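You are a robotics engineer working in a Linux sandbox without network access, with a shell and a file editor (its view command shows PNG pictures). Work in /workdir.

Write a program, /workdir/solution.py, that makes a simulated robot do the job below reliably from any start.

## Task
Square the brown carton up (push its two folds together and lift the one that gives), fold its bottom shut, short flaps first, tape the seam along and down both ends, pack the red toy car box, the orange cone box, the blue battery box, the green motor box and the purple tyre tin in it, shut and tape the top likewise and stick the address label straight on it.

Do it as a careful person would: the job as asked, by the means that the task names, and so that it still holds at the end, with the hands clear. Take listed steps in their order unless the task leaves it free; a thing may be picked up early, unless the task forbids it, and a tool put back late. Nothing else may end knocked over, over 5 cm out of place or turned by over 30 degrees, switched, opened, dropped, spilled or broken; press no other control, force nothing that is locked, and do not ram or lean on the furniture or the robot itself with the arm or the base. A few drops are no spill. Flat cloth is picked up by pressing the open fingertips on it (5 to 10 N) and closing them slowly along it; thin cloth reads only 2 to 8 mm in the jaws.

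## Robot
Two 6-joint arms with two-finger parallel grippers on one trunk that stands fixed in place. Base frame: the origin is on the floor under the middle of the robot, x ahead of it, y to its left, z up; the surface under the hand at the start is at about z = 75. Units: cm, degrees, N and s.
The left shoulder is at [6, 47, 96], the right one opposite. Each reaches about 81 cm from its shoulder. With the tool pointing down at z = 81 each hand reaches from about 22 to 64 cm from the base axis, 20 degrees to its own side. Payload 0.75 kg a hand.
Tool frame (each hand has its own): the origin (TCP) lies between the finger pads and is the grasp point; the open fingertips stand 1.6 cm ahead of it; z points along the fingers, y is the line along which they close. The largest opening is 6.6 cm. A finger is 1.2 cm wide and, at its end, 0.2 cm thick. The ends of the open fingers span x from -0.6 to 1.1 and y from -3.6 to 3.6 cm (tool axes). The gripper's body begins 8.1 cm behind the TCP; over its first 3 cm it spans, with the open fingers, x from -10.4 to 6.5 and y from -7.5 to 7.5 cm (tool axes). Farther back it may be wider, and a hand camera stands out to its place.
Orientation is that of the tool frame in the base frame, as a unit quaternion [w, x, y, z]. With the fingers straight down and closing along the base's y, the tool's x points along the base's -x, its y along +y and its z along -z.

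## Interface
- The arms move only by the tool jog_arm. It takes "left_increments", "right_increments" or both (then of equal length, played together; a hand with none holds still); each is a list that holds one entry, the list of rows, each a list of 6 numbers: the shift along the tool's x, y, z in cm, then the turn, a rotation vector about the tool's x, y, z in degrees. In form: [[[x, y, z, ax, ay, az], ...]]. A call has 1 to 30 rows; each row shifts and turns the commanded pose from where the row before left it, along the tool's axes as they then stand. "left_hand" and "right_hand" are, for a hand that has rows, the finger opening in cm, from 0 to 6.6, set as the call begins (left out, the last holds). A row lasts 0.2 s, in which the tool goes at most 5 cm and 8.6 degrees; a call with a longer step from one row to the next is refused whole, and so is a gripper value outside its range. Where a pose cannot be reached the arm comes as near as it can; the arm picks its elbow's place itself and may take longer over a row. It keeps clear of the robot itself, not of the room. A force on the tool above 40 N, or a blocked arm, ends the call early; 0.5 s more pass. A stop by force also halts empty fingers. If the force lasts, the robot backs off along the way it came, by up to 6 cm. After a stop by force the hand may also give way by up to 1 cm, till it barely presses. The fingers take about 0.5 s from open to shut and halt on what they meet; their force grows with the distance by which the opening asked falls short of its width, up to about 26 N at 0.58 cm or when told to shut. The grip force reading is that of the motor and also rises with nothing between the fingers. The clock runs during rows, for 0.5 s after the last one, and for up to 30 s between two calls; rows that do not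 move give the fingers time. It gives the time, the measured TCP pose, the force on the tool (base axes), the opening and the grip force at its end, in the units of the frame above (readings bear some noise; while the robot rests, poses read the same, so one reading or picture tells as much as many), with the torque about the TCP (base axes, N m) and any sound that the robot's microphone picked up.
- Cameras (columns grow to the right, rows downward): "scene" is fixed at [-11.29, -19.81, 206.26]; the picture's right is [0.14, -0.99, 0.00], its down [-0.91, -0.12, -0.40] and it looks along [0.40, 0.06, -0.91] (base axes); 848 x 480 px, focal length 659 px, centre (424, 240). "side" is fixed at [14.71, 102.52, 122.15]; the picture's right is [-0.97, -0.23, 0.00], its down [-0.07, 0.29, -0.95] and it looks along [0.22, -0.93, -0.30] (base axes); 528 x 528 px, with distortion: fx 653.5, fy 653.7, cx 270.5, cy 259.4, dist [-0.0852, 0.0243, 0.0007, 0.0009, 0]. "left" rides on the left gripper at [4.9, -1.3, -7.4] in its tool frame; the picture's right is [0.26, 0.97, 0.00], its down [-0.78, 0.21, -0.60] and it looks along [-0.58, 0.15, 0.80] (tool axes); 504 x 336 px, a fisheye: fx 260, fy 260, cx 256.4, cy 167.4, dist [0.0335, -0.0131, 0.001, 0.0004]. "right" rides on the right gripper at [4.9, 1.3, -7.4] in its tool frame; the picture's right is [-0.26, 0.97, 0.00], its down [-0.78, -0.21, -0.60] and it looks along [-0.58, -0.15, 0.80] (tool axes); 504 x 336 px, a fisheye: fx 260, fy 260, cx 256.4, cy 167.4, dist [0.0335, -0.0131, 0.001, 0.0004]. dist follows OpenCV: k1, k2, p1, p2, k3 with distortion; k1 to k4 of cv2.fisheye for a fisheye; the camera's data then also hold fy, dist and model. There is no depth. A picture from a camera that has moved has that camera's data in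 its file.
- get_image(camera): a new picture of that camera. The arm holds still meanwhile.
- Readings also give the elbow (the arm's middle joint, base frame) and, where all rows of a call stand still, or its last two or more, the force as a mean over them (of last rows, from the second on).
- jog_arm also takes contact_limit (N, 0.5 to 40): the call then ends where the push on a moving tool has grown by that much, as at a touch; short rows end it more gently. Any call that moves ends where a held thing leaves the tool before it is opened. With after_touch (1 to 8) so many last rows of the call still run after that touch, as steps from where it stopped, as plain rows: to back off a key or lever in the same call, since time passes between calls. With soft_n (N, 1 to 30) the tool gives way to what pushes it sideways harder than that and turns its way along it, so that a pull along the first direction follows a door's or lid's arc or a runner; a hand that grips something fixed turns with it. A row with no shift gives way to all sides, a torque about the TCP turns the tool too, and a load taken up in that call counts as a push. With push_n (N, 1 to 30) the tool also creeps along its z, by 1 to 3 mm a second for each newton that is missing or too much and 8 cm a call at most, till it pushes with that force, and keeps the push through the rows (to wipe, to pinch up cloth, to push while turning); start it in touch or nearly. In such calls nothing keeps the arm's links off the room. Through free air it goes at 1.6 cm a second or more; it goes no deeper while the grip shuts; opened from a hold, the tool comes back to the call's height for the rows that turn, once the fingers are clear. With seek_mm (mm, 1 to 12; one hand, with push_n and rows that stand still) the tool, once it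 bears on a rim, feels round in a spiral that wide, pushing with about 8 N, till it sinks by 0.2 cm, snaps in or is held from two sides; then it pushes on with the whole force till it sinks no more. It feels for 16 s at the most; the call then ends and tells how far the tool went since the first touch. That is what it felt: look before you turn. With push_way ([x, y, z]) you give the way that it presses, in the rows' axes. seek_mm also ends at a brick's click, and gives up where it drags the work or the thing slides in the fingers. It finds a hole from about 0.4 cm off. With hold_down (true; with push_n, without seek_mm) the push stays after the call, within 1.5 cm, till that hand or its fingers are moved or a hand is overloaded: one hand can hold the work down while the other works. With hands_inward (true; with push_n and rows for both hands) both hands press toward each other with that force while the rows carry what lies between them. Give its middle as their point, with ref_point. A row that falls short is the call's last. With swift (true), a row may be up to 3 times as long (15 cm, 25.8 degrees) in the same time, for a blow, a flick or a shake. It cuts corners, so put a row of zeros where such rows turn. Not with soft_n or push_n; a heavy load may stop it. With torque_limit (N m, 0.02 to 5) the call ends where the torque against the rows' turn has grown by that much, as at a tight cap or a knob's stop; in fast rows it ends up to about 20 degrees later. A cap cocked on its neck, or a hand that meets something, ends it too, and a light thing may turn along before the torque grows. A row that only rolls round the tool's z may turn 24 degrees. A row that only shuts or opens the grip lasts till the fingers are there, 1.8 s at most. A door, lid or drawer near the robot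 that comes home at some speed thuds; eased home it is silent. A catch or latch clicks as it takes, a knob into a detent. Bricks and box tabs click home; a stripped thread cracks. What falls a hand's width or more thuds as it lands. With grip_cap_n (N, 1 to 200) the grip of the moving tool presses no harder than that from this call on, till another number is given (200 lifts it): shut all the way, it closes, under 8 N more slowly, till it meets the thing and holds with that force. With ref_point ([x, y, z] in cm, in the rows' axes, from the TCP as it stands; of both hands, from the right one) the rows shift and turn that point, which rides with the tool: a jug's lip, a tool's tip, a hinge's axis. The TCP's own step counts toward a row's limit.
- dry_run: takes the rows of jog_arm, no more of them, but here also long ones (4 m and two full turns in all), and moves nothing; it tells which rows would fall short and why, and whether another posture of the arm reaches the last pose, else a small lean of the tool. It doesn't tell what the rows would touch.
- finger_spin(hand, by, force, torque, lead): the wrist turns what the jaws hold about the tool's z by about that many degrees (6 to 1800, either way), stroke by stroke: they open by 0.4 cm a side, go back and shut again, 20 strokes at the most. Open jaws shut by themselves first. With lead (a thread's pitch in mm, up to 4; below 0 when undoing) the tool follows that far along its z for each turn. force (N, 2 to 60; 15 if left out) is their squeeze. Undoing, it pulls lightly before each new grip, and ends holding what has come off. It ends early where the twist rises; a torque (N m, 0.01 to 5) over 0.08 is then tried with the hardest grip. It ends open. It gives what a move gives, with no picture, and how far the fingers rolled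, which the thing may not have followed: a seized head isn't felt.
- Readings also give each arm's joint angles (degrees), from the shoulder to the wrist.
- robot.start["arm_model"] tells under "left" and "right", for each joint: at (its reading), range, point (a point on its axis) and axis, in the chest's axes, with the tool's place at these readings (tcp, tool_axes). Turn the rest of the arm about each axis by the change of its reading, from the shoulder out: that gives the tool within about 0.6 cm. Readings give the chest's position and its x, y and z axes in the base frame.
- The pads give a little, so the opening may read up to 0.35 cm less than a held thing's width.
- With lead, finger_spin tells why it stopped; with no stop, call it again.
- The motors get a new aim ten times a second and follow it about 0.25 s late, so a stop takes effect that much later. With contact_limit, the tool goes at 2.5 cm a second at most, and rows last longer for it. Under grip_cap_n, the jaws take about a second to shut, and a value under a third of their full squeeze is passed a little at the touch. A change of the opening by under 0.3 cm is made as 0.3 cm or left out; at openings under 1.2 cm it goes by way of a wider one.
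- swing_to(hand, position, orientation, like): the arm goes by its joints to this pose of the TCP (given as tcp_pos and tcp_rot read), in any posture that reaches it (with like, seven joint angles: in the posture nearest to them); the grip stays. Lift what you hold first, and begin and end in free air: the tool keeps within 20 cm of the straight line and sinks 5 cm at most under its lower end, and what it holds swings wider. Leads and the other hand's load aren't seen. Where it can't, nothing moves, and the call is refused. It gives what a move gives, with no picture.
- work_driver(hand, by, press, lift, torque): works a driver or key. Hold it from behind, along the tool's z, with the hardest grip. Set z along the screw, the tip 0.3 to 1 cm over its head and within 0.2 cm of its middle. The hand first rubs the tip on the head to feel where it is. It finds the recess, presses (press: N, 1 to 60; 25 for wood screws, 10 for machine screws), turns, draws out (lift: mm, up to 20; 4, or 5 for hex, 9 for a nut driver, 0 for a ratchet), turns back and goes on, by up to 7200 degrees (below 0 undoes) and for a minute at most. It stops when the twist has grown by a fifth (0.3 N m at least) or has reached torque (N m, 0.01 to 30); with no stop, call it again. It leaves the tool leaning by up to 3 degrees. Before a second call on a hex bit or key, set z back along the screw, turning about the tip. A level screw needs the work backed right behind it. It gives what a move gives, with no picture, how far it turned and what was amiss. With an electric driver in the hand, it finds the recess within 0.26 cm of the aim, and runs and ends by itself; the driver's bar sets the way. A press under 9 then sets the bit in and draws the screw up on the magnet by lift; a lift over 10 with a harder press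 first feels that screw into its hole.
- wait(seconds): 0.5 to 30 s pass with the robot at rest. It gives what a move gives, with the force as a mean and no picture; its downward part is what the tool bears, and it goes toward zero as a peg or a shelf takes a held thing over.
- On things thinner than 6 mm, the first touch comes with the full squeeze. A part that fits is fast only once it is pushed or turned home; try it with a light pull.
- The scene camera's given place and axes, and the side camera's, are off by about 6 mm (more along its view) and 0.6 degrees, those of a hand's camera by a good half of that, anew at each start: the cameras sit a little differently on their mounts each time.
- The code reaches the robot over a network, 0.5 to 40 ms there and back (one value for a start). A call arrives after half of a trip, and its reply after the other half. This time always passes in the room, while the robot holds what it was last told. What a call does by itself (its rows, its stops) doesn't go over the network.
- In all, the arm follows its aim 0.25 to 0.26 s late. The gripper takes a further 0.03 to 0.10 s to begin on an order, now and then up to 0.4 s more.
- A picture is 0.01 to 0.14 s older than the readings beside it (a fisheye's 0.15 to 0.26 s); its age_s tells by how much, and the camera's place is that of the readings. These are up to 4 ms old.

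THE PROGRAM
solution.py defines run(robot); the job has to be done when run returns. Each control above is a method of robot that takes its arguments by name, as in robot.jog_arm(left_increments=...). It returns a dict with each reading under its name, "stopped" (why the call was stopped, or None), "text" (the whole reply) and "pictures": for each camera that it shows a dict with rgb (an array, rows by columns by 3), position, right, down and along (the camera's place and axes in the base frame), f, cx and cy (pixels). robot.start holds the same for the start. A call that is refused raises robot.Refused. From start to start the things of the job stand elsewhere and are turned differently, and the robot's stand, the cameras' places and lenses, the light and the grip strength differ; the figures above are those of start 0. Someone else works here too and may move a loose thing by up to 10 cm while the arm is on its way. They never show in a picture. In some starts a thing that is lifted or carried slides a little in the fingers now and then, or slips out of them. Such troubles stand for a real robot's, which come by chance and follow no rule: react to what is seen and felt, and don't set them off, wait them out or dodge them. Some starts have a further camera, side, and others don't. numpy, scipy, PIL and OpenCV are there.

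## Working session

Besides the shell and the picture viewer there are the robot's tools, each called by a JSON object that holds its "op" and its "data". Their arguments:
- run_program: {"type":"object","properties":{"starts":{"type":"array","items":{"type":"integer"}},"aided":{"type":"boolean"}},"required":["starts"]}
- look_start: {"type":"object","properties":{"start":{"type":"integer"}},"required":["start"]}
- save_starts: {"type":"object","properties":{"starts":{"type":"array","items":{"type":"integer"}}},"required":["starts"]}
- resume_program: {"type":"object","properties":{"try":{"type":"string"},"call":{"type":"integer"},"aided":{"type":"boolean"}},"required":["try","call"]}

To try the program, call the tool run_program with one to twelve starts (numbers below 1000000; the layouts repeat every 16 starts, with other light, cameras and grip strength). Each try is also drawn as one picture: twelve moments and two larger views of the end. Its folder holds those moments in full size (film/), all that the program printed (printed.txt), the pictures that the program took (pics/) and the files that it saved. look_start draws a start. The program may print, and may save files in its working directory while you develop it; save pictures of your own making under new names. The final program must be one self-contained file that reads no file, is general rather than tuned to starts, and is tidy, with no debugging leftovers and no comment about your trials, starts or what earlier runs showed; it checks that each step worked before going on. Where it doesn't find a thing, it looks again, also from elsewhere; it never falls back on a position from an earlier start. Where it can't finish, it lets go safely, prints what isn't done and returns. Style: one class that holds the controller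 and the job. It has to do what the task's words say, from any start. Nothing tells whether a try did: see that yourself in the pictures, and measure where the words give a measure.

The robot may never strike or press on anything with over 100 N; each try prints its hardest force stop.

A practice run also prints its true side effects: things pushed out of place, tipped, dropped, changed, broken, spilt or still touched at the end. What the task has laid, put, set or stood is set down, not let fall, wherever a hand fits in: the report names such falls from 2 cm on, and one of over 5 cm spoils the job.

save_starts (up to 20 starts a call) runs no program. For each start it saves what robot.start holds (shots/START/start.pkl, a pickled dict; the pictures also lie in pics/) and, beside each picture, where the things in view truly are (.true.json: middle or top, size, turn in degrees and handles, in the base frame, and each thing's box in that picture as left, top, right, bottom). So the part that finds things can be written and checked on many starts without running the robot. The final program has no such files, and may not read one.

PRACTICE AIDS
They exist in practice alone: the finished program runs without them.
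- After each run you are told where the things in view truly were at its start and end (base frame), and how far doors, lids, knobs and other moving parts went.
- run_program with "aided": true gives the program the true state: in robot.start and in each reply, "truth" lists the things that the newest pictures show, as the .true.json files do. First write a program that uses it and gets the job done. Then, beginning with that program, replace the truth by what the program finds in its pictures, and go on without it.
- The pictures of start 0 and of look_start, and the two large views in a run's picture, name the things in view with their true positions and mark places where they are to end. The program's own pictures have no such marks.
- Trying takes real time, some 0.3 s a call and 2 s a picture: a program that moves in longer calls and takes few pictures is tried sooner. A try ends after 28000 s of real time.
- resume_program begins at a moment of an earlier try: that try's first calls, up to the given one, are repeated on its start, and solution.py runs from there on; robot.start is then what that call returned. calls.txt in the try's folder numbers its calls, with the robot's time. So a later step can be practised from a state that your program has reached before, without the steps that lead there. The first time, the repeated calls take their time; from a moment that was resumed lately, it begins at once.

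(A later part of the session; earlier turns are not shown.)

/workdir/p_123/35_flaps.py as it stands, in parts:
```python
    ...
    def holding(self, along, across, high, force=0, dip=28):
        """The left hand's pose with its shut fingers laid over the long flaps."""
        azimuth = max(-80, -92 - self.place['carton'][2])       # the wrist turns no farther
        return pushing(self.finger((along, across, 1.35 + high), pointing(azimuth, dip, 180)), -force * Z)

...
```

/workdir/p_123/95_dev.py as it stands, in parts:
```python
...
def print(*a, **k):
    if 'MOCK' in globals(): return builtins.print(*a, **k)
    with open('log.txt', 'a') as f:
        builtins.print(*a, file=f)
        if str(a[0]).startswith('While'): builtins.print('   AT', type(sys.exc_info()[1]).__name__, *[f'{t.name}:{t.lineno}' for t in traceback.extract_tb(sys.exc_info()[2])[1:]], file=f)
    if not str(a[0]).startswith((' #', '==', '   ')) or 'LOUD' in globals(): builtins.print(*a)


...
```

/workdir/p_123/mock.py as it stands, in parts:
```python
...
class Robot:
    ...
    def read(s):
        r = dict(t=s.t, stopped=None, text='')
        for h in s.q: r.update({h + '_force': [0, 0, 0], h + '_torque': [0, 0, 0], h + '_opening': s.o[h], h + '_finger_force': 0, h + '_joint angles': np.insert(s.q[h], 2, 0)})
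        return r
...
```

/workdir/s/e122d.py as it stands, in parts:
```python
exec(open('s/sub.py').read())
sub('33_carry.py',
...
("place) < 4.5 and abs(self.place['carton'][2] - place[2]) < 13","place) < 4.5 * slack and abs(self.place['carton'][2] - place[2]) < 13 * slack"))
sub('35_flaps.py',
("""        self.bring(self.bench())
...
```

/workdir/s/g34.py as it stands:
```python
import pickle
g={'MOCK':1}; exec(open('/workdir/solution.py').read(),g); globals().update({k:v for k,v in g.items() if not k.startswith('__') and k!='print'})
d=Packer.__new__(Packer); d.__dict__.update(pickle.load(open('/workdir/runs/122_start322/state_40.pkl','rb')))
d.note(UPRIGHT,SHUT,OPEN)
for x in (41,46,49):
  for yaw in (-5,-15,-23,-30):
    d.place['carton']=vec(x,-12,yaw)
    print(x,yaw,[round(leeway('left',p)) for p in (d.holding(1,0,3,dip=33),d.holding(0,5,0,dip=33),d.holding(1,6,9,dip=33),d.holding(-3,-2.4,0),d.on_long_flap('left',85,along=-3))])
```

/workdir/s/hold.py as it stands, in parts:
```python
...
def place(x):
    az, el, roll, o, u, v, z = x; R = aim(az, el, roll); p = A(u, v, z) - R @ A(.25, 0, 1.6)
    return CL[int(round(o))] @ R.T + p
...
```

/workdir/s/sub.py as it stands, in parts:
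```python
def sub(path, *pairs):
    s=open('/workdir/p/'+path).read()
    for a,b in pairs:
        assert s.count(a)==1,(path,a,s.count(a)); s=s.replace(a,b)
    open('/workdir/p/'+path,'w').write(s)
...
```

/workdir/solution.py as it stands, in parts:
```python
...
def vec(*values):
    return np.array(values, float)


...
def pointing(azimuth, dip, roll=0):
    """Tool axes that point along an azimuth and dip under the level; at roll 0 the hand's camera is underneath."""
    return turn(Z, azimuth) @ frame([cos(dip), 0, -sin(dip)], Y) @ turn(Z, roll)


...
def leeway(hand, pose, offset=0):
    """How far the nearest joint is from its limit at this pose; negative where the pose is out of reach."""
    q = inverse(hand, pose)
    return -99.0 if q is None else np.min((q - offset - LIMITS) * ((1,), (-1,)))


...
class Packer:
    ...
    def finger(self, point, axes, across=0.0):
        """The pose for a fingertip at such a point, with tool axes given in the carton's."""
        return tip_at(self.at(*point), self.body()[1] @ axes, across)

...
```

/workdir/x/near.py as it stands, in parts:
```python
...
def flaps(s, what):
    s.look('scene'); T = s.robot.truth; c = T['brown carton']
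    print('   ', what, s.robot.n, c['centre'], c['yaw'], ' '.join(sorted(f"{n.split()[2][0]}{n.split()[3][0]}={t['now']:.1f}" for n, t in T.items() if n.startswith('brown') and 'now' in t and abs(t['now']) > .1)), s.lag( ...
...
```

```bash
cd /workdir; cat > s/e122e.py <<'EOF'
exec(open('s/sub.py').read())
sub('35_flaps.py',
("""        \"\"\"The left hand's pose with its shut fingers laid over the long flaps.\"\"\"
        azimuth = max(-80, -92 - self.place['carton'][2])       # the wrist turns no farther
""","""        \"\"\"The left hand's pose with its shut fingers laid over the long flaps, as square to the seam as the arm allows.\"\"\"
        def ease(azimuth):
            return min(6, *(leeway('left', self.finger((1, 0, up), pointing(azimuth, 33, 180))) for up in (1, 10)))

        azimuth = max(range(-80, -49, 5), key=ease)
"""))
open('s/g34.py','a').write("""
for x in (36,41,46,49,52):
  out=[]
  for yaw in (8,-5,-12,-18,-23,-30):
    d.place['carton']=vec(x,-12,yaw); a=d.holding(1,0,0)[1][:,2]
    out.append((round(float(np.degrees(np.arctan2(a[1],a[0]))-yaw)), min(round(leeway('left',p)) for p in (d.holding(1,0,3,dip=33),d.holding(1,0,0,dip=33),d.holding(0,5,0,dip=33),d.holding(1,6,9,dip=33),d.holding(-3,-2.4,0)))))
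  print(x,out)
""")
EOF
python s/e122e.py; p/b; python s/g34.py | tail -5; N=3 timeout 100 python p/mock.py 12 4; python p/final.py; rm -rf p_123; cp -r p p_123; cp solution.py final_123.py
```

```text
36 [(-80, 3), (-80, 19), (-80, 27), (-80, 28), (-80, 25), (-80, 20)]
41 [(-80, 9), (-80, 24), (-80, 24), (-80, 20), (-80, 15), (-70, 18)]
46 [(-80, 15), (-80, 19), (-75, 17), (-70, 16), (-65, 16), (-55, 18)]
49 [(-80, 19), (-70, 18), (-65, 16), (-60, 15), (-55, 15), (-80, -99)]
52 [(-70, 14), (-55, 11), (-50, 11), (-80, -99), (-80, -99), (-80, -99)]
11 g its top shut lim=((20.1,l,4,1137),4) arms=((0.7,1188),12) room=((3.8,l,1174,plat),4) speed=((-11.8,l,1169),12)
12 taping its top lim=((13.8,l,1,1410),12) arms=((1.3,1422),12) room=((-2.6,r,1291,tabl),4) speed=((-14.5,r,1455),12)
13 g the label on lim=((18.9,l,1,1676),12) arms=((1.4,1709),12) room=((1.5,l,1678,labe),12) speed=((-9.8,l,1674),4)
time 1114
once: ['__init__'] []
unknown: set()
undefined: set()
1774 lines, longest 140 False False
```

{"op": "run_program", "data": {"starts": [400,402,404,405,407,408,409,411,412,413,414,415], "aided": false}}

```text
start 400: the program ran to its end; ended at 1333 s after 681 calls; force stops 0; side effects: none; picture: runs/123_start400/film.png
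truly, at the start (base frame, cm): brown carton middle [42.5, -19.2, 75.2], turned -86.0 degrees; red toy car box middle [32.7, 14.3, 77.2], turned -90.0 degrees; brown carton inside top [38.1, -19.5, 82.8], turned -86.0 degrees; orange cone box middle [40.1, 14.7, 77.0], turned -90.0 degrees; blue battery box middle [47.0, 11.5, 77.2], turned -90.0 degrees; green motor box middle [41.1, 3.5, 76.9], turned -90.0 degrees; purple tyre tin middle [33.1, 3.1, 77.2], turned -90.0 degrees; address label middle [62.0, 3.2, 82.5], turned -94.0 degrees; brown carton left bottom flap middle [33.8, -16.3, 75.8], turned to 0.0 degrees (shut 90.0, open 0.0); brown carton front bottom flap middle [33.6, -19.9, 75.2], turned to 0.0 degrees (shut 90.0, open 0.0); brown carton left wall middle [42.2, -15.7, 75.8], turned to 2.0 degrees (shut 90.0, open 0.0); grey order tray middle [39.5, 9.5, 75.6], turned -90.0 degrees; brown carton back bottom flap middle [34.8, -34.8, 76.1], turned to 0.0 degrees (shut 90.0, open 0.0); brown carton back wall middle [43.7, -34.1, 76.1], turned to 178.0 degrees (shut 90.0, open 0.0); brown carton left top flap middle [50.7, -15.0, 75.8], turned to 0.0 degrees (shut 90.0, open 0.0); brown carton right bottom flap middle [35.5, -38.3, 75.4], turned to -0.0 degrees (shut 90.0, open 0.0)
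truly, at the end (base frame, cm): brown carton middle [42.6, -8.1, 80.2], turned -9.0 degrees; red toy car box middle [47.5, -13.5, 77.5], turned -99.0 degrees; brown carton inside top [41.4, -15.7, 75.8], turned -9.0 degrees; orange cone box middle [36.6, -11.5, 77.3], turned 81.0 degrees; blue battery box middle [42.3, -11.7, 77.1], turned 80.0 degrees; green motor box middle [35.6, -19.2, 77.2], turned 80.0 degrees; purple tyre tin middle [41.2, -20.0, 77.1], turned 136.0 degrees; address label middle [41.4, -14.0, 85.5], turned -99.0 degrees; brown carton left top flap middle [34.2, -14.5, 84.9], turned to 90.0 degrees (shut 90.0, open 0.0); brown carton left wall middle [30.4, -14.0, 80.2], turned to 89.0 degrees (shut 90.0, open 0.0); brown carton back top flap middle [41.0, -19.5, 85.3], turned to 89.6 degrees (shut 90.0, open 0.0); brown carton back wall middle [40.4, -23.3, 80.2], turned to 91.0 degrees (shut 90.0, open 0.0); brown carton left bottom flap middle [34.2, -14.5, 75.5], turned to 89.7 degrees (shut 90.0, open 0.0); brown carton front top flap middle [42.0, -11.8, 85.3], turned to 90.3 degrees (shut 90.0, open 0.0); brown carton back bottom flap middle [41.0, -19.5, 75.2], turned to 90.0 degrees (shut 90.0, open 0.0)
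truly, parts that move: brown carton left bottom flap turns from 90 (shut) to 0 (open) degrees: 0 at the start, 0 to 104.1 on the way, 89.7 at the end; brown carton front bottom flap turns from 90 (shut) to 0 (open) degrees: 0 at the start, -2.9 to 90.4 on the way, 90 at the end; brown carton left wall turns from 90 (shut) to 0 (open) degrees: 2 at the start, 2 to 91.8 on the way, 89 at the end; brown carton back bottom flap turns from 90 (shut) to 0 (open) degrees: 0 at the start, -2.6 to 90.4 on the way, 90 at the end; brown carton back wall turns from 90 (shut) to 0 (open) degrees: 178 at the start, 88.2 to 178 on the way, 91 at the end; brown carton left top flap turns from 90 (shut) to 0 (open) degrees: 0 at the start, 0 to 114.8 on the way, 90 at the end; brown carton right bottom flap turns from 90 (shut) to 0 (open) degrees: -0 at the start, -0 to 109.9 on the way, 89.7 at the end; brown carton front top flap turns from 90 (shut) to 0 (open) degrees: 0 at the start, -3.2 to 90.4 on the way, 90.3 at the end
The parcel is packed, taped and labelled.

start 402: the program ran to its end; ended at 1433 s after 746 calls; force stops 0; side effects: none; picture: runs/123_start402/film.png
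truly, at the start (base frame, cm): brown carton middle [37.9, -3.6, 75.2], turned -80.0 degrees; red toy car box middle [27.7, 29.3, 77.2], turned -90.0 degrees; brown carton inside top [33.5, -4.4, 82.8], turned -80.0 degrees; orange cone box middle [35.1, 29.7, 77.0], turned -90.0 degrees; blue battery box middle [42.0, 26.5, 77.2], turned -90.0 degrees; green motor box middle [36.1, 18.5, 76.9], turned -90.0 degrees; purple tyre tin middle [28.1, 18.1, 77.2], turned -90.0 degrees; address label middle [53.8, 16.8, 82.5], turned -90.0 degrees; brown carton left wall middle [37.3, -0.2, 75.8], turned to 2.0 degrees (shut 90.0, open 0.0); brown carton left bottom flap middle [29.0, -1.6, 75.8], turned to 0.0 degrees (shut 90.0, open 0.0); brown carton front bottom flap middle [29.2, -5.1, 75.2], turned to 0.0 degrees (shut 90.0, open 0.0); brown carton left top flap middle [45.7, 1.3, 75.8], turned to 0.0 degrees (shut 90.0, open 0.0); brown carton front top flap middle [46.7, -2.1, 75.2], turned to 0.0 degrees (shut 90.0, open 0.0); grey order tray middle [34.5, 24.5, 75.6], turned -90.0 degrees; brown carton back wall middle [40.5, -18.4, 76.1], turned to 178.0 degrees (shut 90.0, open 0.0); brown carton back bottom flap middle [31.7, -19.9, 76.1], turned to 0.0 degrees (shut 90.0, open 0.0)
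truly, at the end (base frame, cm): brown carton middle [39.5, -4.3, 80.2], turned -11.0 degrees; red toy car box middle [44.9, -10.0, 77.5], turned -101.0 degrees; brown carton inside top [38.0, -11.8, 75.8], turned -11.0 degrees; orange cone box middle [32.8, -7.9, 77.3], turned 75.0 degrees; blue battery box middle [39.1, -8.4, 77.1], turned -102.0 degrees; green motor box middle [32.2, -15.2, 77.2], turned -102.0 degrees; purple tyre tin middle [37.7, -16.1, 77.1], turned 99.0 degrees; address label middle [38.5, -9.9, 85.6], turned -101.0 degrees; brown carton left top flap middle [30.9, -10.4, 84.9], turned to 90.0 degrees (shut 90.0, open 0.0); brown carton left wall middle [27.1, -9.7, 80.2], turned to 89.2 degrees (shut 90.0, open 0.0); brown carton back top flap middle [37.5, -15.7, 85.3], turned to 89.6 degrees (shut 90.0, open 0.0); brown carton back wall middle [36.8, -19.4, 80.2], turned to 90.8 degrees (shut 90.0, open 0.0); grey order tray middle [34.8, 24.8, 75.6], turned -88.0 degrees; brown carton left bottom flap middle [30.9, -10.4, 75.5], turned to 89.7 degrees (shut 90.0, open 0.0); brown carton front top flap middle [38.8, -8.0, 85.3], turned to 90.3 degrees (shut 90.0, open 0.0); brown carton back bottom flap middle [37.5, -15.7, 75.2], turned to 90.0 degrees (shut 90.0, open 0.0)
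truly, parts that move: brown carton left wall turns from 90 (shut) to 0 (open) degrees: 2 at the start, 2 to 91.8 on the way, 89.2 at the end; brown carton left bottom flap turns from 90 (shut) to 0 (open) degrees: 0 at the start, 0 to 109.7 on the way, 89.7 at the end; brown carton front bottom flap turns from 90 (shut) to 0 (open) degrees: 0 at the start, -2.8 to 90.4 on the way, 90 at the end; brown carton left top flap turns from 90 (shut) to 0 (open) degrees: 0 at the start, 0 to 112.5 on the way, 90 at the end; brown carton front top flap turns from 90 (shut) to 0 (open) degrees: 0 at the start, -2.8 to 90.4 on the way, 90.3 at the end; brown carton back wall turns from 90 (shut) to 0 (open) degrees: 178 at the start, 88.2 to 178 on the way, 90.8 at the end; brown carton back bottom flap turns from 90 (shut) to 0 (open) degrees: 0 at the start, -2.4 to 90.4 on the way, 90 at the end; brown carton right bottom flap turns from 90 (shut) to 0 (open) degrees: -0 at the start, -0.1 to 110.2 on the way, 89.7 at the end
The parcel is packed, taped and labelled.

start 404: the program ran to its end; ended at 775 s after 372 calls; force stops 2, the hardest at 40 N; side effects: none; picture: runs/123_start404/film.png
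truly, at the start (base frame, cm): brown carton middle [38.5, -1.5, 75.2], turned -79.0 degrees; red toy car box middle [41.1, 32.6, 77.2], turned -179.0 degrees; brown carton inside top [34.1, -2.3, 82.8], turned -79.0 degrees; orange cone box middle [41.6, 25.2, 77.0], turned -179.0 degrees; blue battery box middle [38.5, 18.2, 77.2], turned -179.0 degrees; green motor box middle [30.4, 24.0, 76.9], turned -179.0 degrees; purple tyre tin middle [29.9, 32.0, 77.2], turned -179.0 degrees; address label middle [62.0, 12.8, 82.5], turned -97.0 degrees; brown carton left wall middle [37.8, 2.0, 75.8], turned to 2.0 degrees (shut 90.0, open 0.0); brown carton left bottom flap middle [29.5, 0.4, 75.8], turned to 0.0 degrees (shut 90.0, open 0.0); brown carton front bottom flap middle [29.8, -3.2, 75.2], turned to 0.0 degrees (shut 90.0, open 0.0); brown carton back wall middle [41.3, -16.2, 76.1], turned to 178.0 degrees (shut 90.0, open 0.0); brown carton left top flap middle [46.1, 3.6, 75.8], turned to 0.0 degrees (shut 90.0, open 0.0); grey order tray middle [36.4, 25.7, 75.6], turned -179.0 degrees; brown carton back bottom flap middle [32.6, -17.9, 76.1], turned to 0.0 degrees (shut 90.0, open 0.0); brown carton front top flap middle [47.2, 0.2, 75.2], turned to 0.0 degrees (shut 90.0, open 0.0)
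truly, at the end (base frame, cm): brown carton middle [32.9, -3.0, 87.6], turned 169.0 degrees; red toy car box middle [41.1, 32.6, 77.2], turned -179.0 degrees; brown carton inside top [31.5, -10.6, 92.1], turned 169.0 degrees; orange cone box middle [41.6, 25.2, 77.0], turned -179.0 degrees; blue battery box middle [38.5, 18.2, 77.2], turned -179.0 degrees; green motor box middle [30.4, 24.0, 76.9], turned -179.0 degrees; purple tyre tin middle [29.9, 32.0, 77.2], turned -179.0 degrees; address label middle [62.0, 12.8, 82.5], turned -97.0 degrees; brown carton right bottom flap middle [23.9, -9.2, 92.3], turned to 90.0 degrees (shut 90.0, open 0.0); brown carton back bottom flap middle [30.1, -14.2, 92.7], turned to 89.9 degrees (shut 90.0, open 0.0); brown carton right wall middle [20.2, -8.4, 87.6], turned to 87.4 degrees (shut 90.0, open 0.0); brown carton back wall middle [29.4, -18.0, 87.6], turned to 92.6 degrees (shut 90.0, open 0.0); brown carton right top flap middle [20.2, -8.4, 79.2], turned to -0.0 degrees (shut 90.0, open 0.0); brown carton front bottom flap middle [32.2, -6.8, 92.7], turned to 90.3 degrees (shut 90.0, open 0.0); brown carton back top flap middle [29.4, -17.9, 78.8], turned to 0.7 degrees (shut 90.0, open 0.0); brown carton left bottom flap middle [38.4, -11.7, 92.3], turned to 90.0 degrees (shut 90.0, open 0.0)
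truly, parts that move: brown carton left wall turns from 90 (shut) to 0 (open) degrees: 2 at the start, 2 to 91.5 on the way, 87.4 at the end; brown carton left bottom flap turns from 90 (shut) to 0 (open) degrees: 0 at the start, 0 to 112.1 on the way, 90 at the end; brown carton front bottom flap turns from 90 (shut) to 0 (open) degrees: 0 at the start, -2.6 to 90.3 on the way, 90.3 at the end; brown carton back wall turns from 90 (shut) to 0 (open) degrees: 178 at the start, 88.5 to 178 on the way, 92.6 at the end; brown carton left top flap turns from 90 (shut) to 0 (open) degrees: 0 at the start, 0 to 0 on the way, 0 at the end; brown carton back bottom flap turns from 90 (shut) to 0 (open) degrees: 0 at the start, -3.3 to 90.3 on the way, 89.9 at the end; brown carton front top flap turns from 90 (shut) to 0 (open) degrees: 0 at the start, 0 to 1.6 on the way, 1.2 at the end; brown carton right bottom flap turns from 90 (shut) to 0 (open) degrees: -0 at the start, -0 to 110.1 on the way, 90 at the end
While taping its bottom: an arm was stopped on its way (stopped in row 4 (right hand): the force on the tool passed its limit at 40 N (the readings are from after the stop); the commanded pose is now the measured one)
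While taping its bottom: an arm was stopped on its way (stopped in row 4 (right hand): the force on the tool passed its limit at 40 N (the readings are from after the stop); the commanded pose is now the measured one)
While taping its bottom: an arm was stopped on its way (stopped in row 5 (right hand): the arm was blocked; the commanded pose is now the measured one)
While taping its bottom: an arm was stopped on its way (stopped in row 5 (right hand): the arm was blocked; the commanded pose is now the measured one)
While turning it over: the right hand cannot reach [ 24. -22.  90.]
While turning it over: the right hand cannot reach [ 24. -22.  90.]
While turning it over: the right hand cannot reach [ 24. -22.  90.]
While turning it over: the right hand cannot reach [ 24. -22.  90.]
While turning it over: the right hand cannot reach [ 24. -22.  90.]
Not done: turning it over, packing the red box, packing the orange box, packing the blue box, packing the green box, packing the purple tin, folding its top shut, taping its top, sticking the label on

start 405: the program ran to its end; ended at 693 s after 328 calls; force stops 0; side effects: none; picture: runs/123_start405/film.png
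truly, at the start (base frame, cm): brown carton middle [46.0, -13.6, 75.2], turned -85.0 degrees; red toy car box middle [37.7, 19.3, 77.2], turned -90.0 degrees; brown carton inside top [41.5, -14.0, 82.8], turned -85.0 degrees; orange cone box middle [45.1, 19.7, 77.0], turned -90.0 degrees; blue battery box middle [52.0, 16.5, 77.2], turned -90.0 degrees; green motor box middle [46.1, 8.5, 76.9], turned -90.0 degrees; purple tyre tin middle [38.1, 8.1, 77.2], turned -90.0 degrees; address label middle [62.8, 7.4, 82.5], turned -91.0 degrees; grey order tray middle [44.5, 14.5, 75.6], turned -90.0 degrees; brown carton front bottom flap middle [37.1, -14.4, 75.2], turned to 0.0 degrees (shut 90.0, open 0.0); brown carton left bottom flap middle [37.2, -10.9, 75.8], turned to 0.0 degrees (shut 90.0, open 0.0); brown carton back bottom flap middle [38.5, -29.3, 76.1], turned to 0.0 degrees (shut 90.0, open 0.0); brown carton left wall middle [45.7, -10.1, 75.8], turned to 2.0 degrees (shut 90.0, open 0.0); brown carton back wall middle [47.3, -28.5, 76.1], turned to 178.0 degrees (shut 90.0, open 0.0); brown carton right bottom flap middle [39.2, -32.8, 75.4], turned to -0.0 degrees (shut 90.0, open 0.0); brown carton left top flap middle [54.1, -9.3, 75.8], turned to 0.0 degrees (shut 90.0, open 0.0)
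truly, at the end (base frame, cm): brown carton middle [39.7, -3.8, 87.6], turned 162.0 degrees; red toy car box middle [40.1, 21.1, 77.2], turned -89.0 degrees; brown carton inside top [37.3, -11.1, 92.1], turned 162.0 degrees; orange cone box middle [45.1, 19.7, 77.0], turned -90.0 degrees; blue battery box middle [52.0, 16.5, 77.2], turned -90.0 degrees; green motor box middle [46.1, 8.5, 76.9], turned -90.0 degrees; purple tyre tin middle [38.1, 8.1, 77.2], turned -90.0 degrees; address label middle [62.8, 7.4, 82.5], turned -91.0 degrees; brown carton right bottom flap middle [29.9, -8.8, 92.3], turned to 90.0 degrees (shut 90.0, open 0.0); brown carton right wall middle [26.4, -7.4, 87.6], turned to 87.4 degrees (shut 90.0, open 0.0); brown carton back wall middle [34.3, -18.1, 87.6], turned to 92.6 degrees (shut 90.0, open 0.0); brown carton back bottom flap middle [35.5, -14.5, 92.7], turned to 89.6 degrees (shut 90.0, open 0.0); brown carton right top flap middle [26.4, -7.4, 79.2], turned to -0.0 degrees (shut 90.0, open 0.0); brown carton back top flap middle [34.3, -18.1, 78.8], turned to 1.3 degrees (shut 90.0, open 0.0); brown carton front bottom flap middle [38.5, -7.4, 92.7], turned to 90.3 degrees (shut 90.0, open 0.0); brown carton left bottom flap middle [44.0, -13.1, 92.3], turned to 90.0 degrees (shut 90.0, open 0.0)
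truly, parts that move: brown carton front bottom flap turns from 90 (shut) to 0 (open) degrees: 0 at the start, -4.7 to 90.3 on the way, 90.3 at the end; brown carton left bottom flap turns from 90 (shut) to 0 (open) degrees: 0 at the start, 0 to 110.6 on the way, 90 at the end; brown carton back bottom flap turns from 90 (shut) to 0 (open) degrees: 0 at the start, -1.4 to 90.4 on the way, 89.6 at the end; brown carton left wall turns from 90 (shut) to 0 (open) degrees: 2 at the start, 2 to 87.6 on the way, 87.4 at the end; brown carton back wall turns from 90 (shut) to 0 (open) degrees: 178 at the start, 92.4 to 178 on the way, 92.6 at the end; brown carton right bottom flap turns from 90 (shut) to 0 (open) degrees: -0 at the start, -0 to 109.7 on the way, 90 at the end; brown carton left top flap turns from 90 (shut) to 0 (open) degrees: 0 at the start, 0 to 0 on the way, 0 at the end; brown carton front top flap turns from 90 (shut) to 0 (open) degrees: 0 at the start, 0 to 1.3 on the way, 0.7 at the end
While folding its bottom shut: the carton has slid away from the near flap
While turning it over: the right hand cannot reach [ 29. -20.  88.]
While turning it over: the right hand cannot reach [ 29. -20.  88.]
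While turning it over: the right hand cannot reach [ 29. -20.  88.]
While turning it over: the right hand cannot reach [ 29. -20.  88.]
While turning it over: the right hand cannot reach [ 29. -20.  88.]
Not done: turning it over, packing the red box, packing the orange box, packing the blue box, packing the green box, packing the purple tin, folding its top shut, taping its top, sticking the label on

start 407: the program ran to its end; ended at 1666 s after 846 calls; force stops 0; side effects: none; picture: runs/123_start407/film.png
truly, at the start (base frame, cm): brown carton middle [43.2, -3.4, 75.2], turned -74.0 degrees; red toy car box middle [32.9, 17.5, 77.2], turned -9.0 degrees; brown carton inside top [38.9, -4.6, 82.8], turned -74.0 degrees; orange cone box middle [33.7, 24.9, 77.0], turned -9.0 degrees; blue battery box middle [37.9, 31.2, 77.2], turned -9.0 degrees; green motor box middle [44.9, 24.1, 76.9], turned -9.0 degrees; purple tyre tin middle [44.0, 16.2, 77.2], turned -9.0 degrees; address label middle [60.9, 18.4, 82.5], turned -97.0 degrees; brown carton left bottom flap middle [34.1, -2.3, 75.8], turned to 0.0 degrees (shut 90.0, open 0.0); grey order tray middle [38.7, 23.5, 75.6], turned -9.0 degrees; brown carton front bottom flap middle [34.7, -5.8, 75.2], turned to 0.0 degrees (shut 90.0, open 0.0); brown carton left wall middle [42.3, 0.0, 75.8], turned to 2.0 degrees (shut 90.0, open 0.0); remote control middle [61.2, 44.0, 76.3], turned -86.0 degrees; brown carton back bottom flap middle [38.7, -20.2, 76.1], turned to 0.0 degrees (shut 90.0, open 0.0); brown carton left top flap middle [50.5, 2.3, 75.8], turned to 0.0 degrees (shut 90.0, open 0.0); plastic pot plant middle [61.4, 53.4, 82.3], turned -90.0 degrees
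truly, at the end (base frame, cm): brown carton middle [43.2, -3.8, 80.2], turned -13.0 degrees; red toy car box middle [47.7, -10.1, 77.5], turned -97.0 degrees; brown carton inside top [41.5, -11.3, 75.8], turned -13.0 degrees; orange cone box middle [36.8, -7.2, 77.3], turned -108.0 degrees; blue battery box middle [42.5, -7.7, 77.1], turned 78.0 degrees; green motor box middle [35.4, -14.8, 77.2], turned -103.0 degrees; purple tyre tin middle [41.1, -15.6, 77.1], turned -160.0 degrees; address label middle [42.4, -9.1, 85.5], turned -102.0 degrees; brown carton left top flap middle [34.4, -9.7, 84.9], turned to 90.0 degrees (shut 90.0, open 0.0); brown carton left wall middle [30.7, -8.9, 80.2], turned to 89.0 degrees (shut 90.0, open 0.0); brown carton back top flap middle [40.9, -15.1, 85.3], turned to 90.2 degrees (shut 90.0, open 0.0); brown carton back wall middle [40.0, -18.9, 80.2], turned to 91.0 degrees (shut 90.0, open 0.0); grey order tray middle [38.7, 23.5, 75.6], turned -9.0 degrees; brown carton left bottom flap middle [34.4, -9.7, 75.5], turned to 89.7 degrees (shut 90.0, open 0.0); brown carton front top flap middle [42.3, -7.5, 85.3], turned to 90.3 degrees (shut 90.0, open 0.0)
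truly, parts that move: brown carton left bottom flap turns from 90 (shut) to 0 (open) degrees: 0 at the start, 0 to 106.6 on the way, 89.7 at the end; brown carton front bottom flap turns from 90 (shut) to 0 (open) degrees: 0 at the start, -2.9 to 90.4 on the way, 90 at the end; brown carton left wall turns from 90 (shut) to 0 (open) degrees: 2 at the start, 2 to 92.3 on the way, 89 at the end; brown carton back bottom flap turns from 90 (shut) to 0 (open) degrees: 0 at the start, -2.8 to 90.4 on the way, 90 at the end; brown carton left top flap turns from 90 (shut) to 0 (open) degrees: 0 at the start, 0 to 110.2 on the way, 90 at the end; brown carton right bottom flap turns from 90 (shut) to 0 (open) degrees: -0 at the start, -0 to 109.6 on the way, 89.7 at the end; brown carton front top flap turns from 90 (shut) to 0 (open) degrees: 0 at the start, -3.9 to 90.4 on the way, 90.3 at the end; brown carton back wall turns from 90 (shut) to 0 (open) degrees: 178 at the start, 87.7 to 178 on the way, 91 at the end
The parcel is packed, taped and labelled.

start 408: the program ran to its end; ended at 1414 s after 731 calls; force stops 0; side effects: none; picture: runs/123_start408/film.png
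truly, at the start (base frame, cm): brown carton middle [37.6, -4.0, 75.2], turned -58.0 degrees; red toy car box middle [27.7, 29.3, 77.2], turned -90.0 degrees; brown carton inside top [33.8, -6.3, 82.8], turned -58.0 degrees; orange cone box middle [35.1, 29.7, 77.0], turned -90.0 degrees; blue battery box middle [42.0, 26.5, 77.2], turned -90.0 degrees; green motor box middle [36.1, 18.5, 76.9], turned -90.0 degrees; purple tyre tin middle [28.1, 18.1, 77.2], turned -90.0 degrees; address label middle [56.8, 17.8, 82.5], turned -97.0 degrees; brown carton left wall middle [35.7, -1.0, 75.8], turned to 2.0 degrees (shut 90.0, open 0.0); brown carton left bottom flap middle [28.5, -5.4, 75.8], turned to 0.0 degrees (shut 90.0, open 0.0); brown carton front bottom flap middle [30.0, -8.6, 75.2], turned to 0.0 degrees (shut 90.0, open 0.0); brown carton left top flap middle [43.0, 3.5, 75.8], turned to 0.0 degrees (shut 90.0, open 0.0); brown carton front top flap middle [45.1, 0.7, 75.2], turned to 0.0 degrees (shut 90.0, open 0.0); brown carton back wall middle [45.4, -16.7, 76.1], turned to 178.0 degrees (shut 90.0, open 0.0); grey order tray middle [34.5, 24.5, 75.6], turned -90.0 degrees; brown carton back bottom flap middle [37.9, -21.4, 76.1], turned to 0.0 degrees (shut 90.0, open 0.0)
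truly, at the end (base frame, cm): brown carton middle [39.6, -4.4, 80.2], turned -14.0 degrees; red toy car box middle [44.4, -10.3, 77.5], turned -103.0 degrees; brown carton inside top [37.8, -11.8, 75.8], turned -14.0 degrees; orange cone box middle [32.8, -7.8, 77.3], turned 72.0 degrees; blue battery box middle [38.9, -8.5, 77.1], turned -103.0 degrees; green motor box middle [31.7, -15.1, 77.2], turned -97.0 degrees; purple tyre tin middle [37.5, -16.3, 77.1], turned -16.0 degrees; address label middle [38.6, -9.7, 85.6], turned -104.0 degrees; brown carton left top flap middle [31.0, -10.0, 84.9], turned to 90.0 degrees (shut 90.0, open 0.0); brown carton left wall middle [27.2, -9.2, 80.2], turned to 87.4 degrees (shut 90.0, open 0.0); brown carton back top flap middle [37.5, -15.8, 85.3], turned to 89.6 degrees (shut 90.0, open 0.0); brown carton back wall middle [36.5, -19.5, 80.2], turned to 92.6 degrees (shut 90.0, open 0.0); grey order tray middle [34.5, 24.5, 75.6], turned -90.0 degrees; brown carton left bottom flap middle [31.0, -10.0, 75.5], turned to 89.7 degrees (shut 90.0, open 0.0); brown carton front top flap middle [38.7, -8.1, 85.3], turned to 90.3 degrees (shut 90.0, open 0.0); brown carton back bottom flap middle [37.5, -15.8, 75.2], turned to 90.0 degrees (shut 90.0, open 0.0)
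truly, parts that move: brown carton left wall turns from 90 (shut) to 0 (open) degrees: 2 at the start, 2 to 90.2 on the way, 87.4 at the end; brown carton left bottom flap turns from 90 (shut) to 0 (open) degrees: 0 at the start, 0 to 105.2 on the way, 89.7 at the end; brown carton front bottom flap turns from 90 (shut) to 0 (open) degrees: 0 at the start, -3.6 to 90.3 on the way, 90 at the end; brown carton left top flap turns from 90 (shut) to 0 (open) degrees: 0 at the start, 0 to 111 on the way, 90 at the end; brown carton front top flap turns from 90 (shut) to 0 (open) degrees: 0 at the start, -2.4 to 90.4 on the way, 90.3 at the end; brown carton back wall turns from 90 (shut) to 0 (open) degrees: 178 at the start, 89.8 to 178 on the way, 92.6 at the end; brown carton back bottom flap turns from 90 (shut) to 0 (open) degrees: 0 at the start, -1.5 to 90.3 on the way, 90 at the end; brown carton right bottom flap turns from 90 (shut) to 0 (open) degrees: -0 at the start, -0 to 109.4 on the way, 89.7 at the end
The parcel is packed, taped and labelled.

start 409: the program ran to its end; ended at 1454 s after 745 calls; force stops 0; side effects: none; picture: runs/123_start409/film.png
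truly, at the start (base frame, cm): brown carton middle [50.8, -7.2, 75.2], turned -90.0 degrees; red toy car box middle [52.7, 12.8, 77.2], turned 88.0 degrees; brown carton inside top [46.3, -7.2, 82.8], turned -90.0 degrees; orange cone box middle [45.3, 12.6, 77.0], turned 88.0 degrees; blue battery box middle [38.5, 16.1, 77.2], turned 88.0 degrees; green motor box middle [44.7, 23.9, 76.9], turned 88.0 degrees; purple tyre tin middle [52.7, 24.0, 77.2], turned 88.0 degrees; address label middle [63.9, 12.5, 82.5], turned -90.0 degrees; brown carton front bottom flap middle [41.9, -7.2, 75.2], turned to 0.0 degrees (shut 90.0, open 0.0); brown carton left bottom flap middle [42.3, -3.7, 75.8], turned to 0.0 degrees (shut 90.0, open 0.0); brown carton back bottom flap middle [41.9, -22.2, 76.1], turned to 0.0 degrees (shut 90.0, open 0.0); brown carton right bottom flap middle [42.3, -25.7, 75.4], turned to -0.0 degrees (shut 90.0, open 0.0); brown carton left wall middle [50.8, -3.7, 75.8], turned to 2.0 degrees (shut 90.0, open 0.0); grey order tray middle [46.1, 17.8, 75.6], turned 88.0 degrees; brown carton back wall middle [50.8, -22.2, 76.1], turned to 178.0 degrees (shut 90.0, open 0.0); brown carton left top flap middle [59.3, -3.7, 75.8], turned to 0.0 degrees (shut 90.0, open 0.0)
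truly, at the end (base frame, cm): brown carton middle [42.3, -5.0, 80.2], turned -11.0 degrees; red toy car box middle [47.6, -10.7, 77.5], turned -96.0 degrees; brown carton inside top [40.9, -12.6, 75.8], turned -11.0 degrees; orange cone box middle [35.8, -8.5, 77.3], turned 76.0 degrees; blue battery box middle [41.9, -8.7, 77.1], turned -101.0 degrees; green motor box middle [34.8, -15.6, 77.2], turned -98.0 degrees; purple tyre tin middle [40.4, -16.4, 77.1], turned -45.0 degrees; address label middle [41.2, -9.7, 85.6], turned -101.0 degrees; brown carton left top flap middle [33.7, -11.2, 84.9], turned to 90.0 degrees (shut 90.0, open 0.0); brown carton left wall middle [30.0, -10.5, 80.2], turned to 89.1 degrees (shut 90.0, open 0.0); brown carton back top flap middle [40.4, -16.4, 85.4], turned to 89.2 degrees (shut 90.0, open 0.0); brown carton back wall middle [39.7, -20.2, 80.2], turned to 90.9 degrees (shut 90.0, open 0.0); brown carton left bottom flap middle [33.7, -11.2, 75.5], turned to 89.7 degrees (shut 90.0, open 0.0); brown carton front top flap middle [41.6, -8.8, 85.3], turned to 90.3 degrees (shut 90.0, open 0.0)
truly, parts that move: brown carton front bottom flap turns from 90 (shut) to 0 (open) degrees: 0 at the start, -3.5 to 90.4 on the way, 90 at the end; brown carton left bottom flap turns from 90 (shut) to 0 (open) degrees: 0 at the start, 0 to 115.1 on the way, 89.7 at the end; brown carton back bottom flap turns from 90 (shut) to 0 (open) degrees: 0 at the start, -1.5 to 90.3 on the way, 90 at the end; brown carton right bottom flap turns from 90 (shut) to 0 (open) degrees: -0 at the start, -0 to 99.8 on the way, 89.7 at the end; brown carton left wall turns from 90 (shut) to 0 (open) degrees: 2 at the start, 2 to 90.9 on the way, 89.1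 at the end; brown carton back wall turns from 90 (shut) to 0 (open) degrees: 178 at the start, 89.2 to 178 on the way, 90.9 at the end; brown carton left top flap turns from 90 (shut) to 0 (open) degrees: 0 at the start, 0 to 110.2 on the way, 90 at the end; brown carton front top flap turns from 90 (shut) to 0 (open) degrees: 0 at the start, -5.2 to 90.4 on the way, 90.3 at the end
The parcel is packed, taped and labelled.

start 411: the program ran to its end; ended at 1559 s after 809 calls; force stops 0; side effects: none; picture: runs/123_start411/film.png
truly, at the start (base frame, cm): brown carton middle [41.1, -3.0, 75.2], turned -92.0 degrees; red toy car box middle [27.7, 29.3, 77.2], turned -90.0 degrees; brown carton inside top [36.6, -2.9, 82.8], turned -92.0 degrees; orange cone box middle [35.1, 29.7, 77.0], turned -90.0 degrees; blue battery box middle [42.0, 26.5, 77.2], turned -90.0 degrees; green motor box middle [36.1, 18.5, 76.9], turned -90.0 degrees; purple tyre tin middle [28.1, 18.1, 77.2], turned -90.0 degrees; address label middle [53.8, 17.8, 82.5], turned -86.0 degrees; brown carton left bottom flap middle [32.7, 0.8, 75.8], turned to 0.0 degrees (shut 90.0, open 0.0); brown carton front bottom flap middle [32.2, -2.7, 75.2], turned to 0.0 degrees (shut 90.0, open 0.0); brown carton left wall middle [41.2, 0.5, 75.8], turned to 2.0 degrees (shut 90.0, open 0.0); brown carton back bottom flap middle [31.8, -17.7, 76.1], turned to 0.0 degrees (shut 90.0, open 0.0); brown carton back wall middle [40.6, -18.0, 76.1], turned to 178.0 degrees (shut 90.0, open 0.0); grey order tray middle [34.5, 24.5, 75.6], turned -90.0 degrees; brown carton left top flap middle [49.7, 0.3, 75.8], turned to 0.0 degrees (shut 90.0, open 0.0); brown carton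 front top flap middle [50.0, -3.3, 75.2], turned to 0.0 degrees (shut 90.0, open 0.0)
truly, at the end (base frame, cm): brown carton middle [38.2, -5.1, 80.2], turned -5.0 degrees; red toy car box middle [44.0, -10.0, 77.5], turned -95.0 degrees; brown carton inside top [37.6, -12.8, 75.8], turned -5.0 degrees; orange cone box middle [31.9, -9.2, 77.3], turned 81.0 degrees; blue battery box middle [38.2, -9.1, 77.1], turned -94.0 degrees; green motor box middle [31.9, -16.9, 77.2], turned -96.0 degrees; purple tyre tin middle [37.6, -17.5, 77.1], turned -17.0 degrees; address label middle [38.2, -10.4, 85.6], turned -94.0 degrees; brown carton left top flap middle [30.4, -12.1, 84.9], turned to 90.0 degrees (shut 90.0, open 0.0); brown carton left wall middle [26.6, -11.9, 80.2], turned to 89.1 degrees (shut 90.0, open 0.0); brown carton back top flap middle [37.5, -16.6, 85.3], turned to 89.5 degrees (shut 90.0, open 0.0); brown carton back wall middle [37.2, -20.4, 80.2], turned to 90.9 degrees (shut 90.0, open 0.0); grey order tray middle [34.5, 24.5, 75.6], turned -90.0 degrees; brown carton left bottom flap middle [30.4, -12.1, 75.5], turned to 89.7 degrees (shut 90.0, open 0.0); brown carton front top flap middle [37.9, -8.9, 85.3], turned to 90.3 degrees (shut 90.0, open 0.0); brown carton back bottom flap middle [37.5, -16.6, 75.2], turned to 90.0 degrees (shut 90.0, open 0.0)
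truly, parts that move: brown carton left bottom flap turns from 90 (shut) to 0 (open) degrees: 0 at the start, 0 to 106.3 on the way, 89.7 at the end; brown carton front bottom flap turns from 90 (shut) to 0 (open) degrees: 0 at the start, -2.8 to 90.4 on the way, 90 at the end; brown carton left wall turns from 90 (shut) to 0 (open) degrees: 2 at the start, 2 to 91.9 on the way, 89.1 at the end; brown carton back bottom flap turns from 90 (shut) to 0 (open) degrees: 0 at the start, -1.7 to 90.3 on the way, 90 at the end; brown carton back wall turns from 90 (shut) to 0 (open) degrees: 178 at the start, 88.2 to 178 on the way, 90.9 at the end; brown carton left top flap turns from 90 (shut) to 0 (open) degrees: 0 at the start, 0 to 110.2 on the way, 90 at the end; brown carton front top flap turns from 90 (shut) to 0 (open) degrees: 0 at the start, -3.2 to 90.4 on the way, 90.3 at the end; brown carton right bottom flap turns from 90 (shut) to 0 (open) degrees: -0 at the start, -0 to 110.5 on the way, 89.7 at the end
While taping its bottom: an arm was stopped on its way (stopped in row 5 (right hand): the arm was blocked; the commanded pose is now the measured one)
While packing the blue box: the blue box is not between the fingers
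The parcel is packed, taped and labelled.

start 412: the program ran to its end; ended at 498 s after 233 calls; force stops 2, the hardest at 40 N; side effects: parcel gun is still touched; picture: runs/123_start412/film.png
truly, at the start (base frame, cm): brown carton middle [51.6, -11.4, 75.2], turned -95.0 degrees; red toy car box middle [42.7, 24.3, 77.2], turned -90.0 degrees; brown carton inside top [47.1, -11.0, 82.8], turned -95.0 degrees; orange cone box middle [50.1, 24.7, 77.0], turned -90.0 degrees; blue battery box middle [57.0, 21.5, 77.2], turned -90.0 degrees; green motor box middle [51.1, 13.5, 76.9], turned -90.0 degrees; purple tyre tin middle [43.1, 13.1, 77.2], turned -90.0 degrees; address label middle [68.2, 12.8, 82.5], turned -85.0 degrees; brown carton front bottom flap middle [42.7, -10.7, 75.2], turned to 0.0 degrees (shut 90.0, open 0.0); brown carton left bottom flap middle [43.4, -7.2, 75.8], turned to 0.0 degrees (shut 90.0, open 0.0); grey order tray middle [49.5, 19.5, 75.6], turned -90.0 degrees; brown carton back bottom flap middle [41.5, -25.6, 76.1], turned to 0.0 degrees (shut 90.0, open 0.0); brown carton right bottom flap middle [41.6, -29.1, 75.4], turned to -0.0 degrees (shut 90.0, open 0.0); brown carton left wall middle [51.8, -7.9, 75.8], turned to 2.0 degrees (shut 90.0, open 0.0); brown carton back wall middle [50.4, -26.3, 76.1], turned to 178.0 degrees (shut 90.0, open 0.0); brown carton right wall middle [50.1, -29.8, 75.4], turned to 2.0 degrees (shut 90.0, open 0.0)
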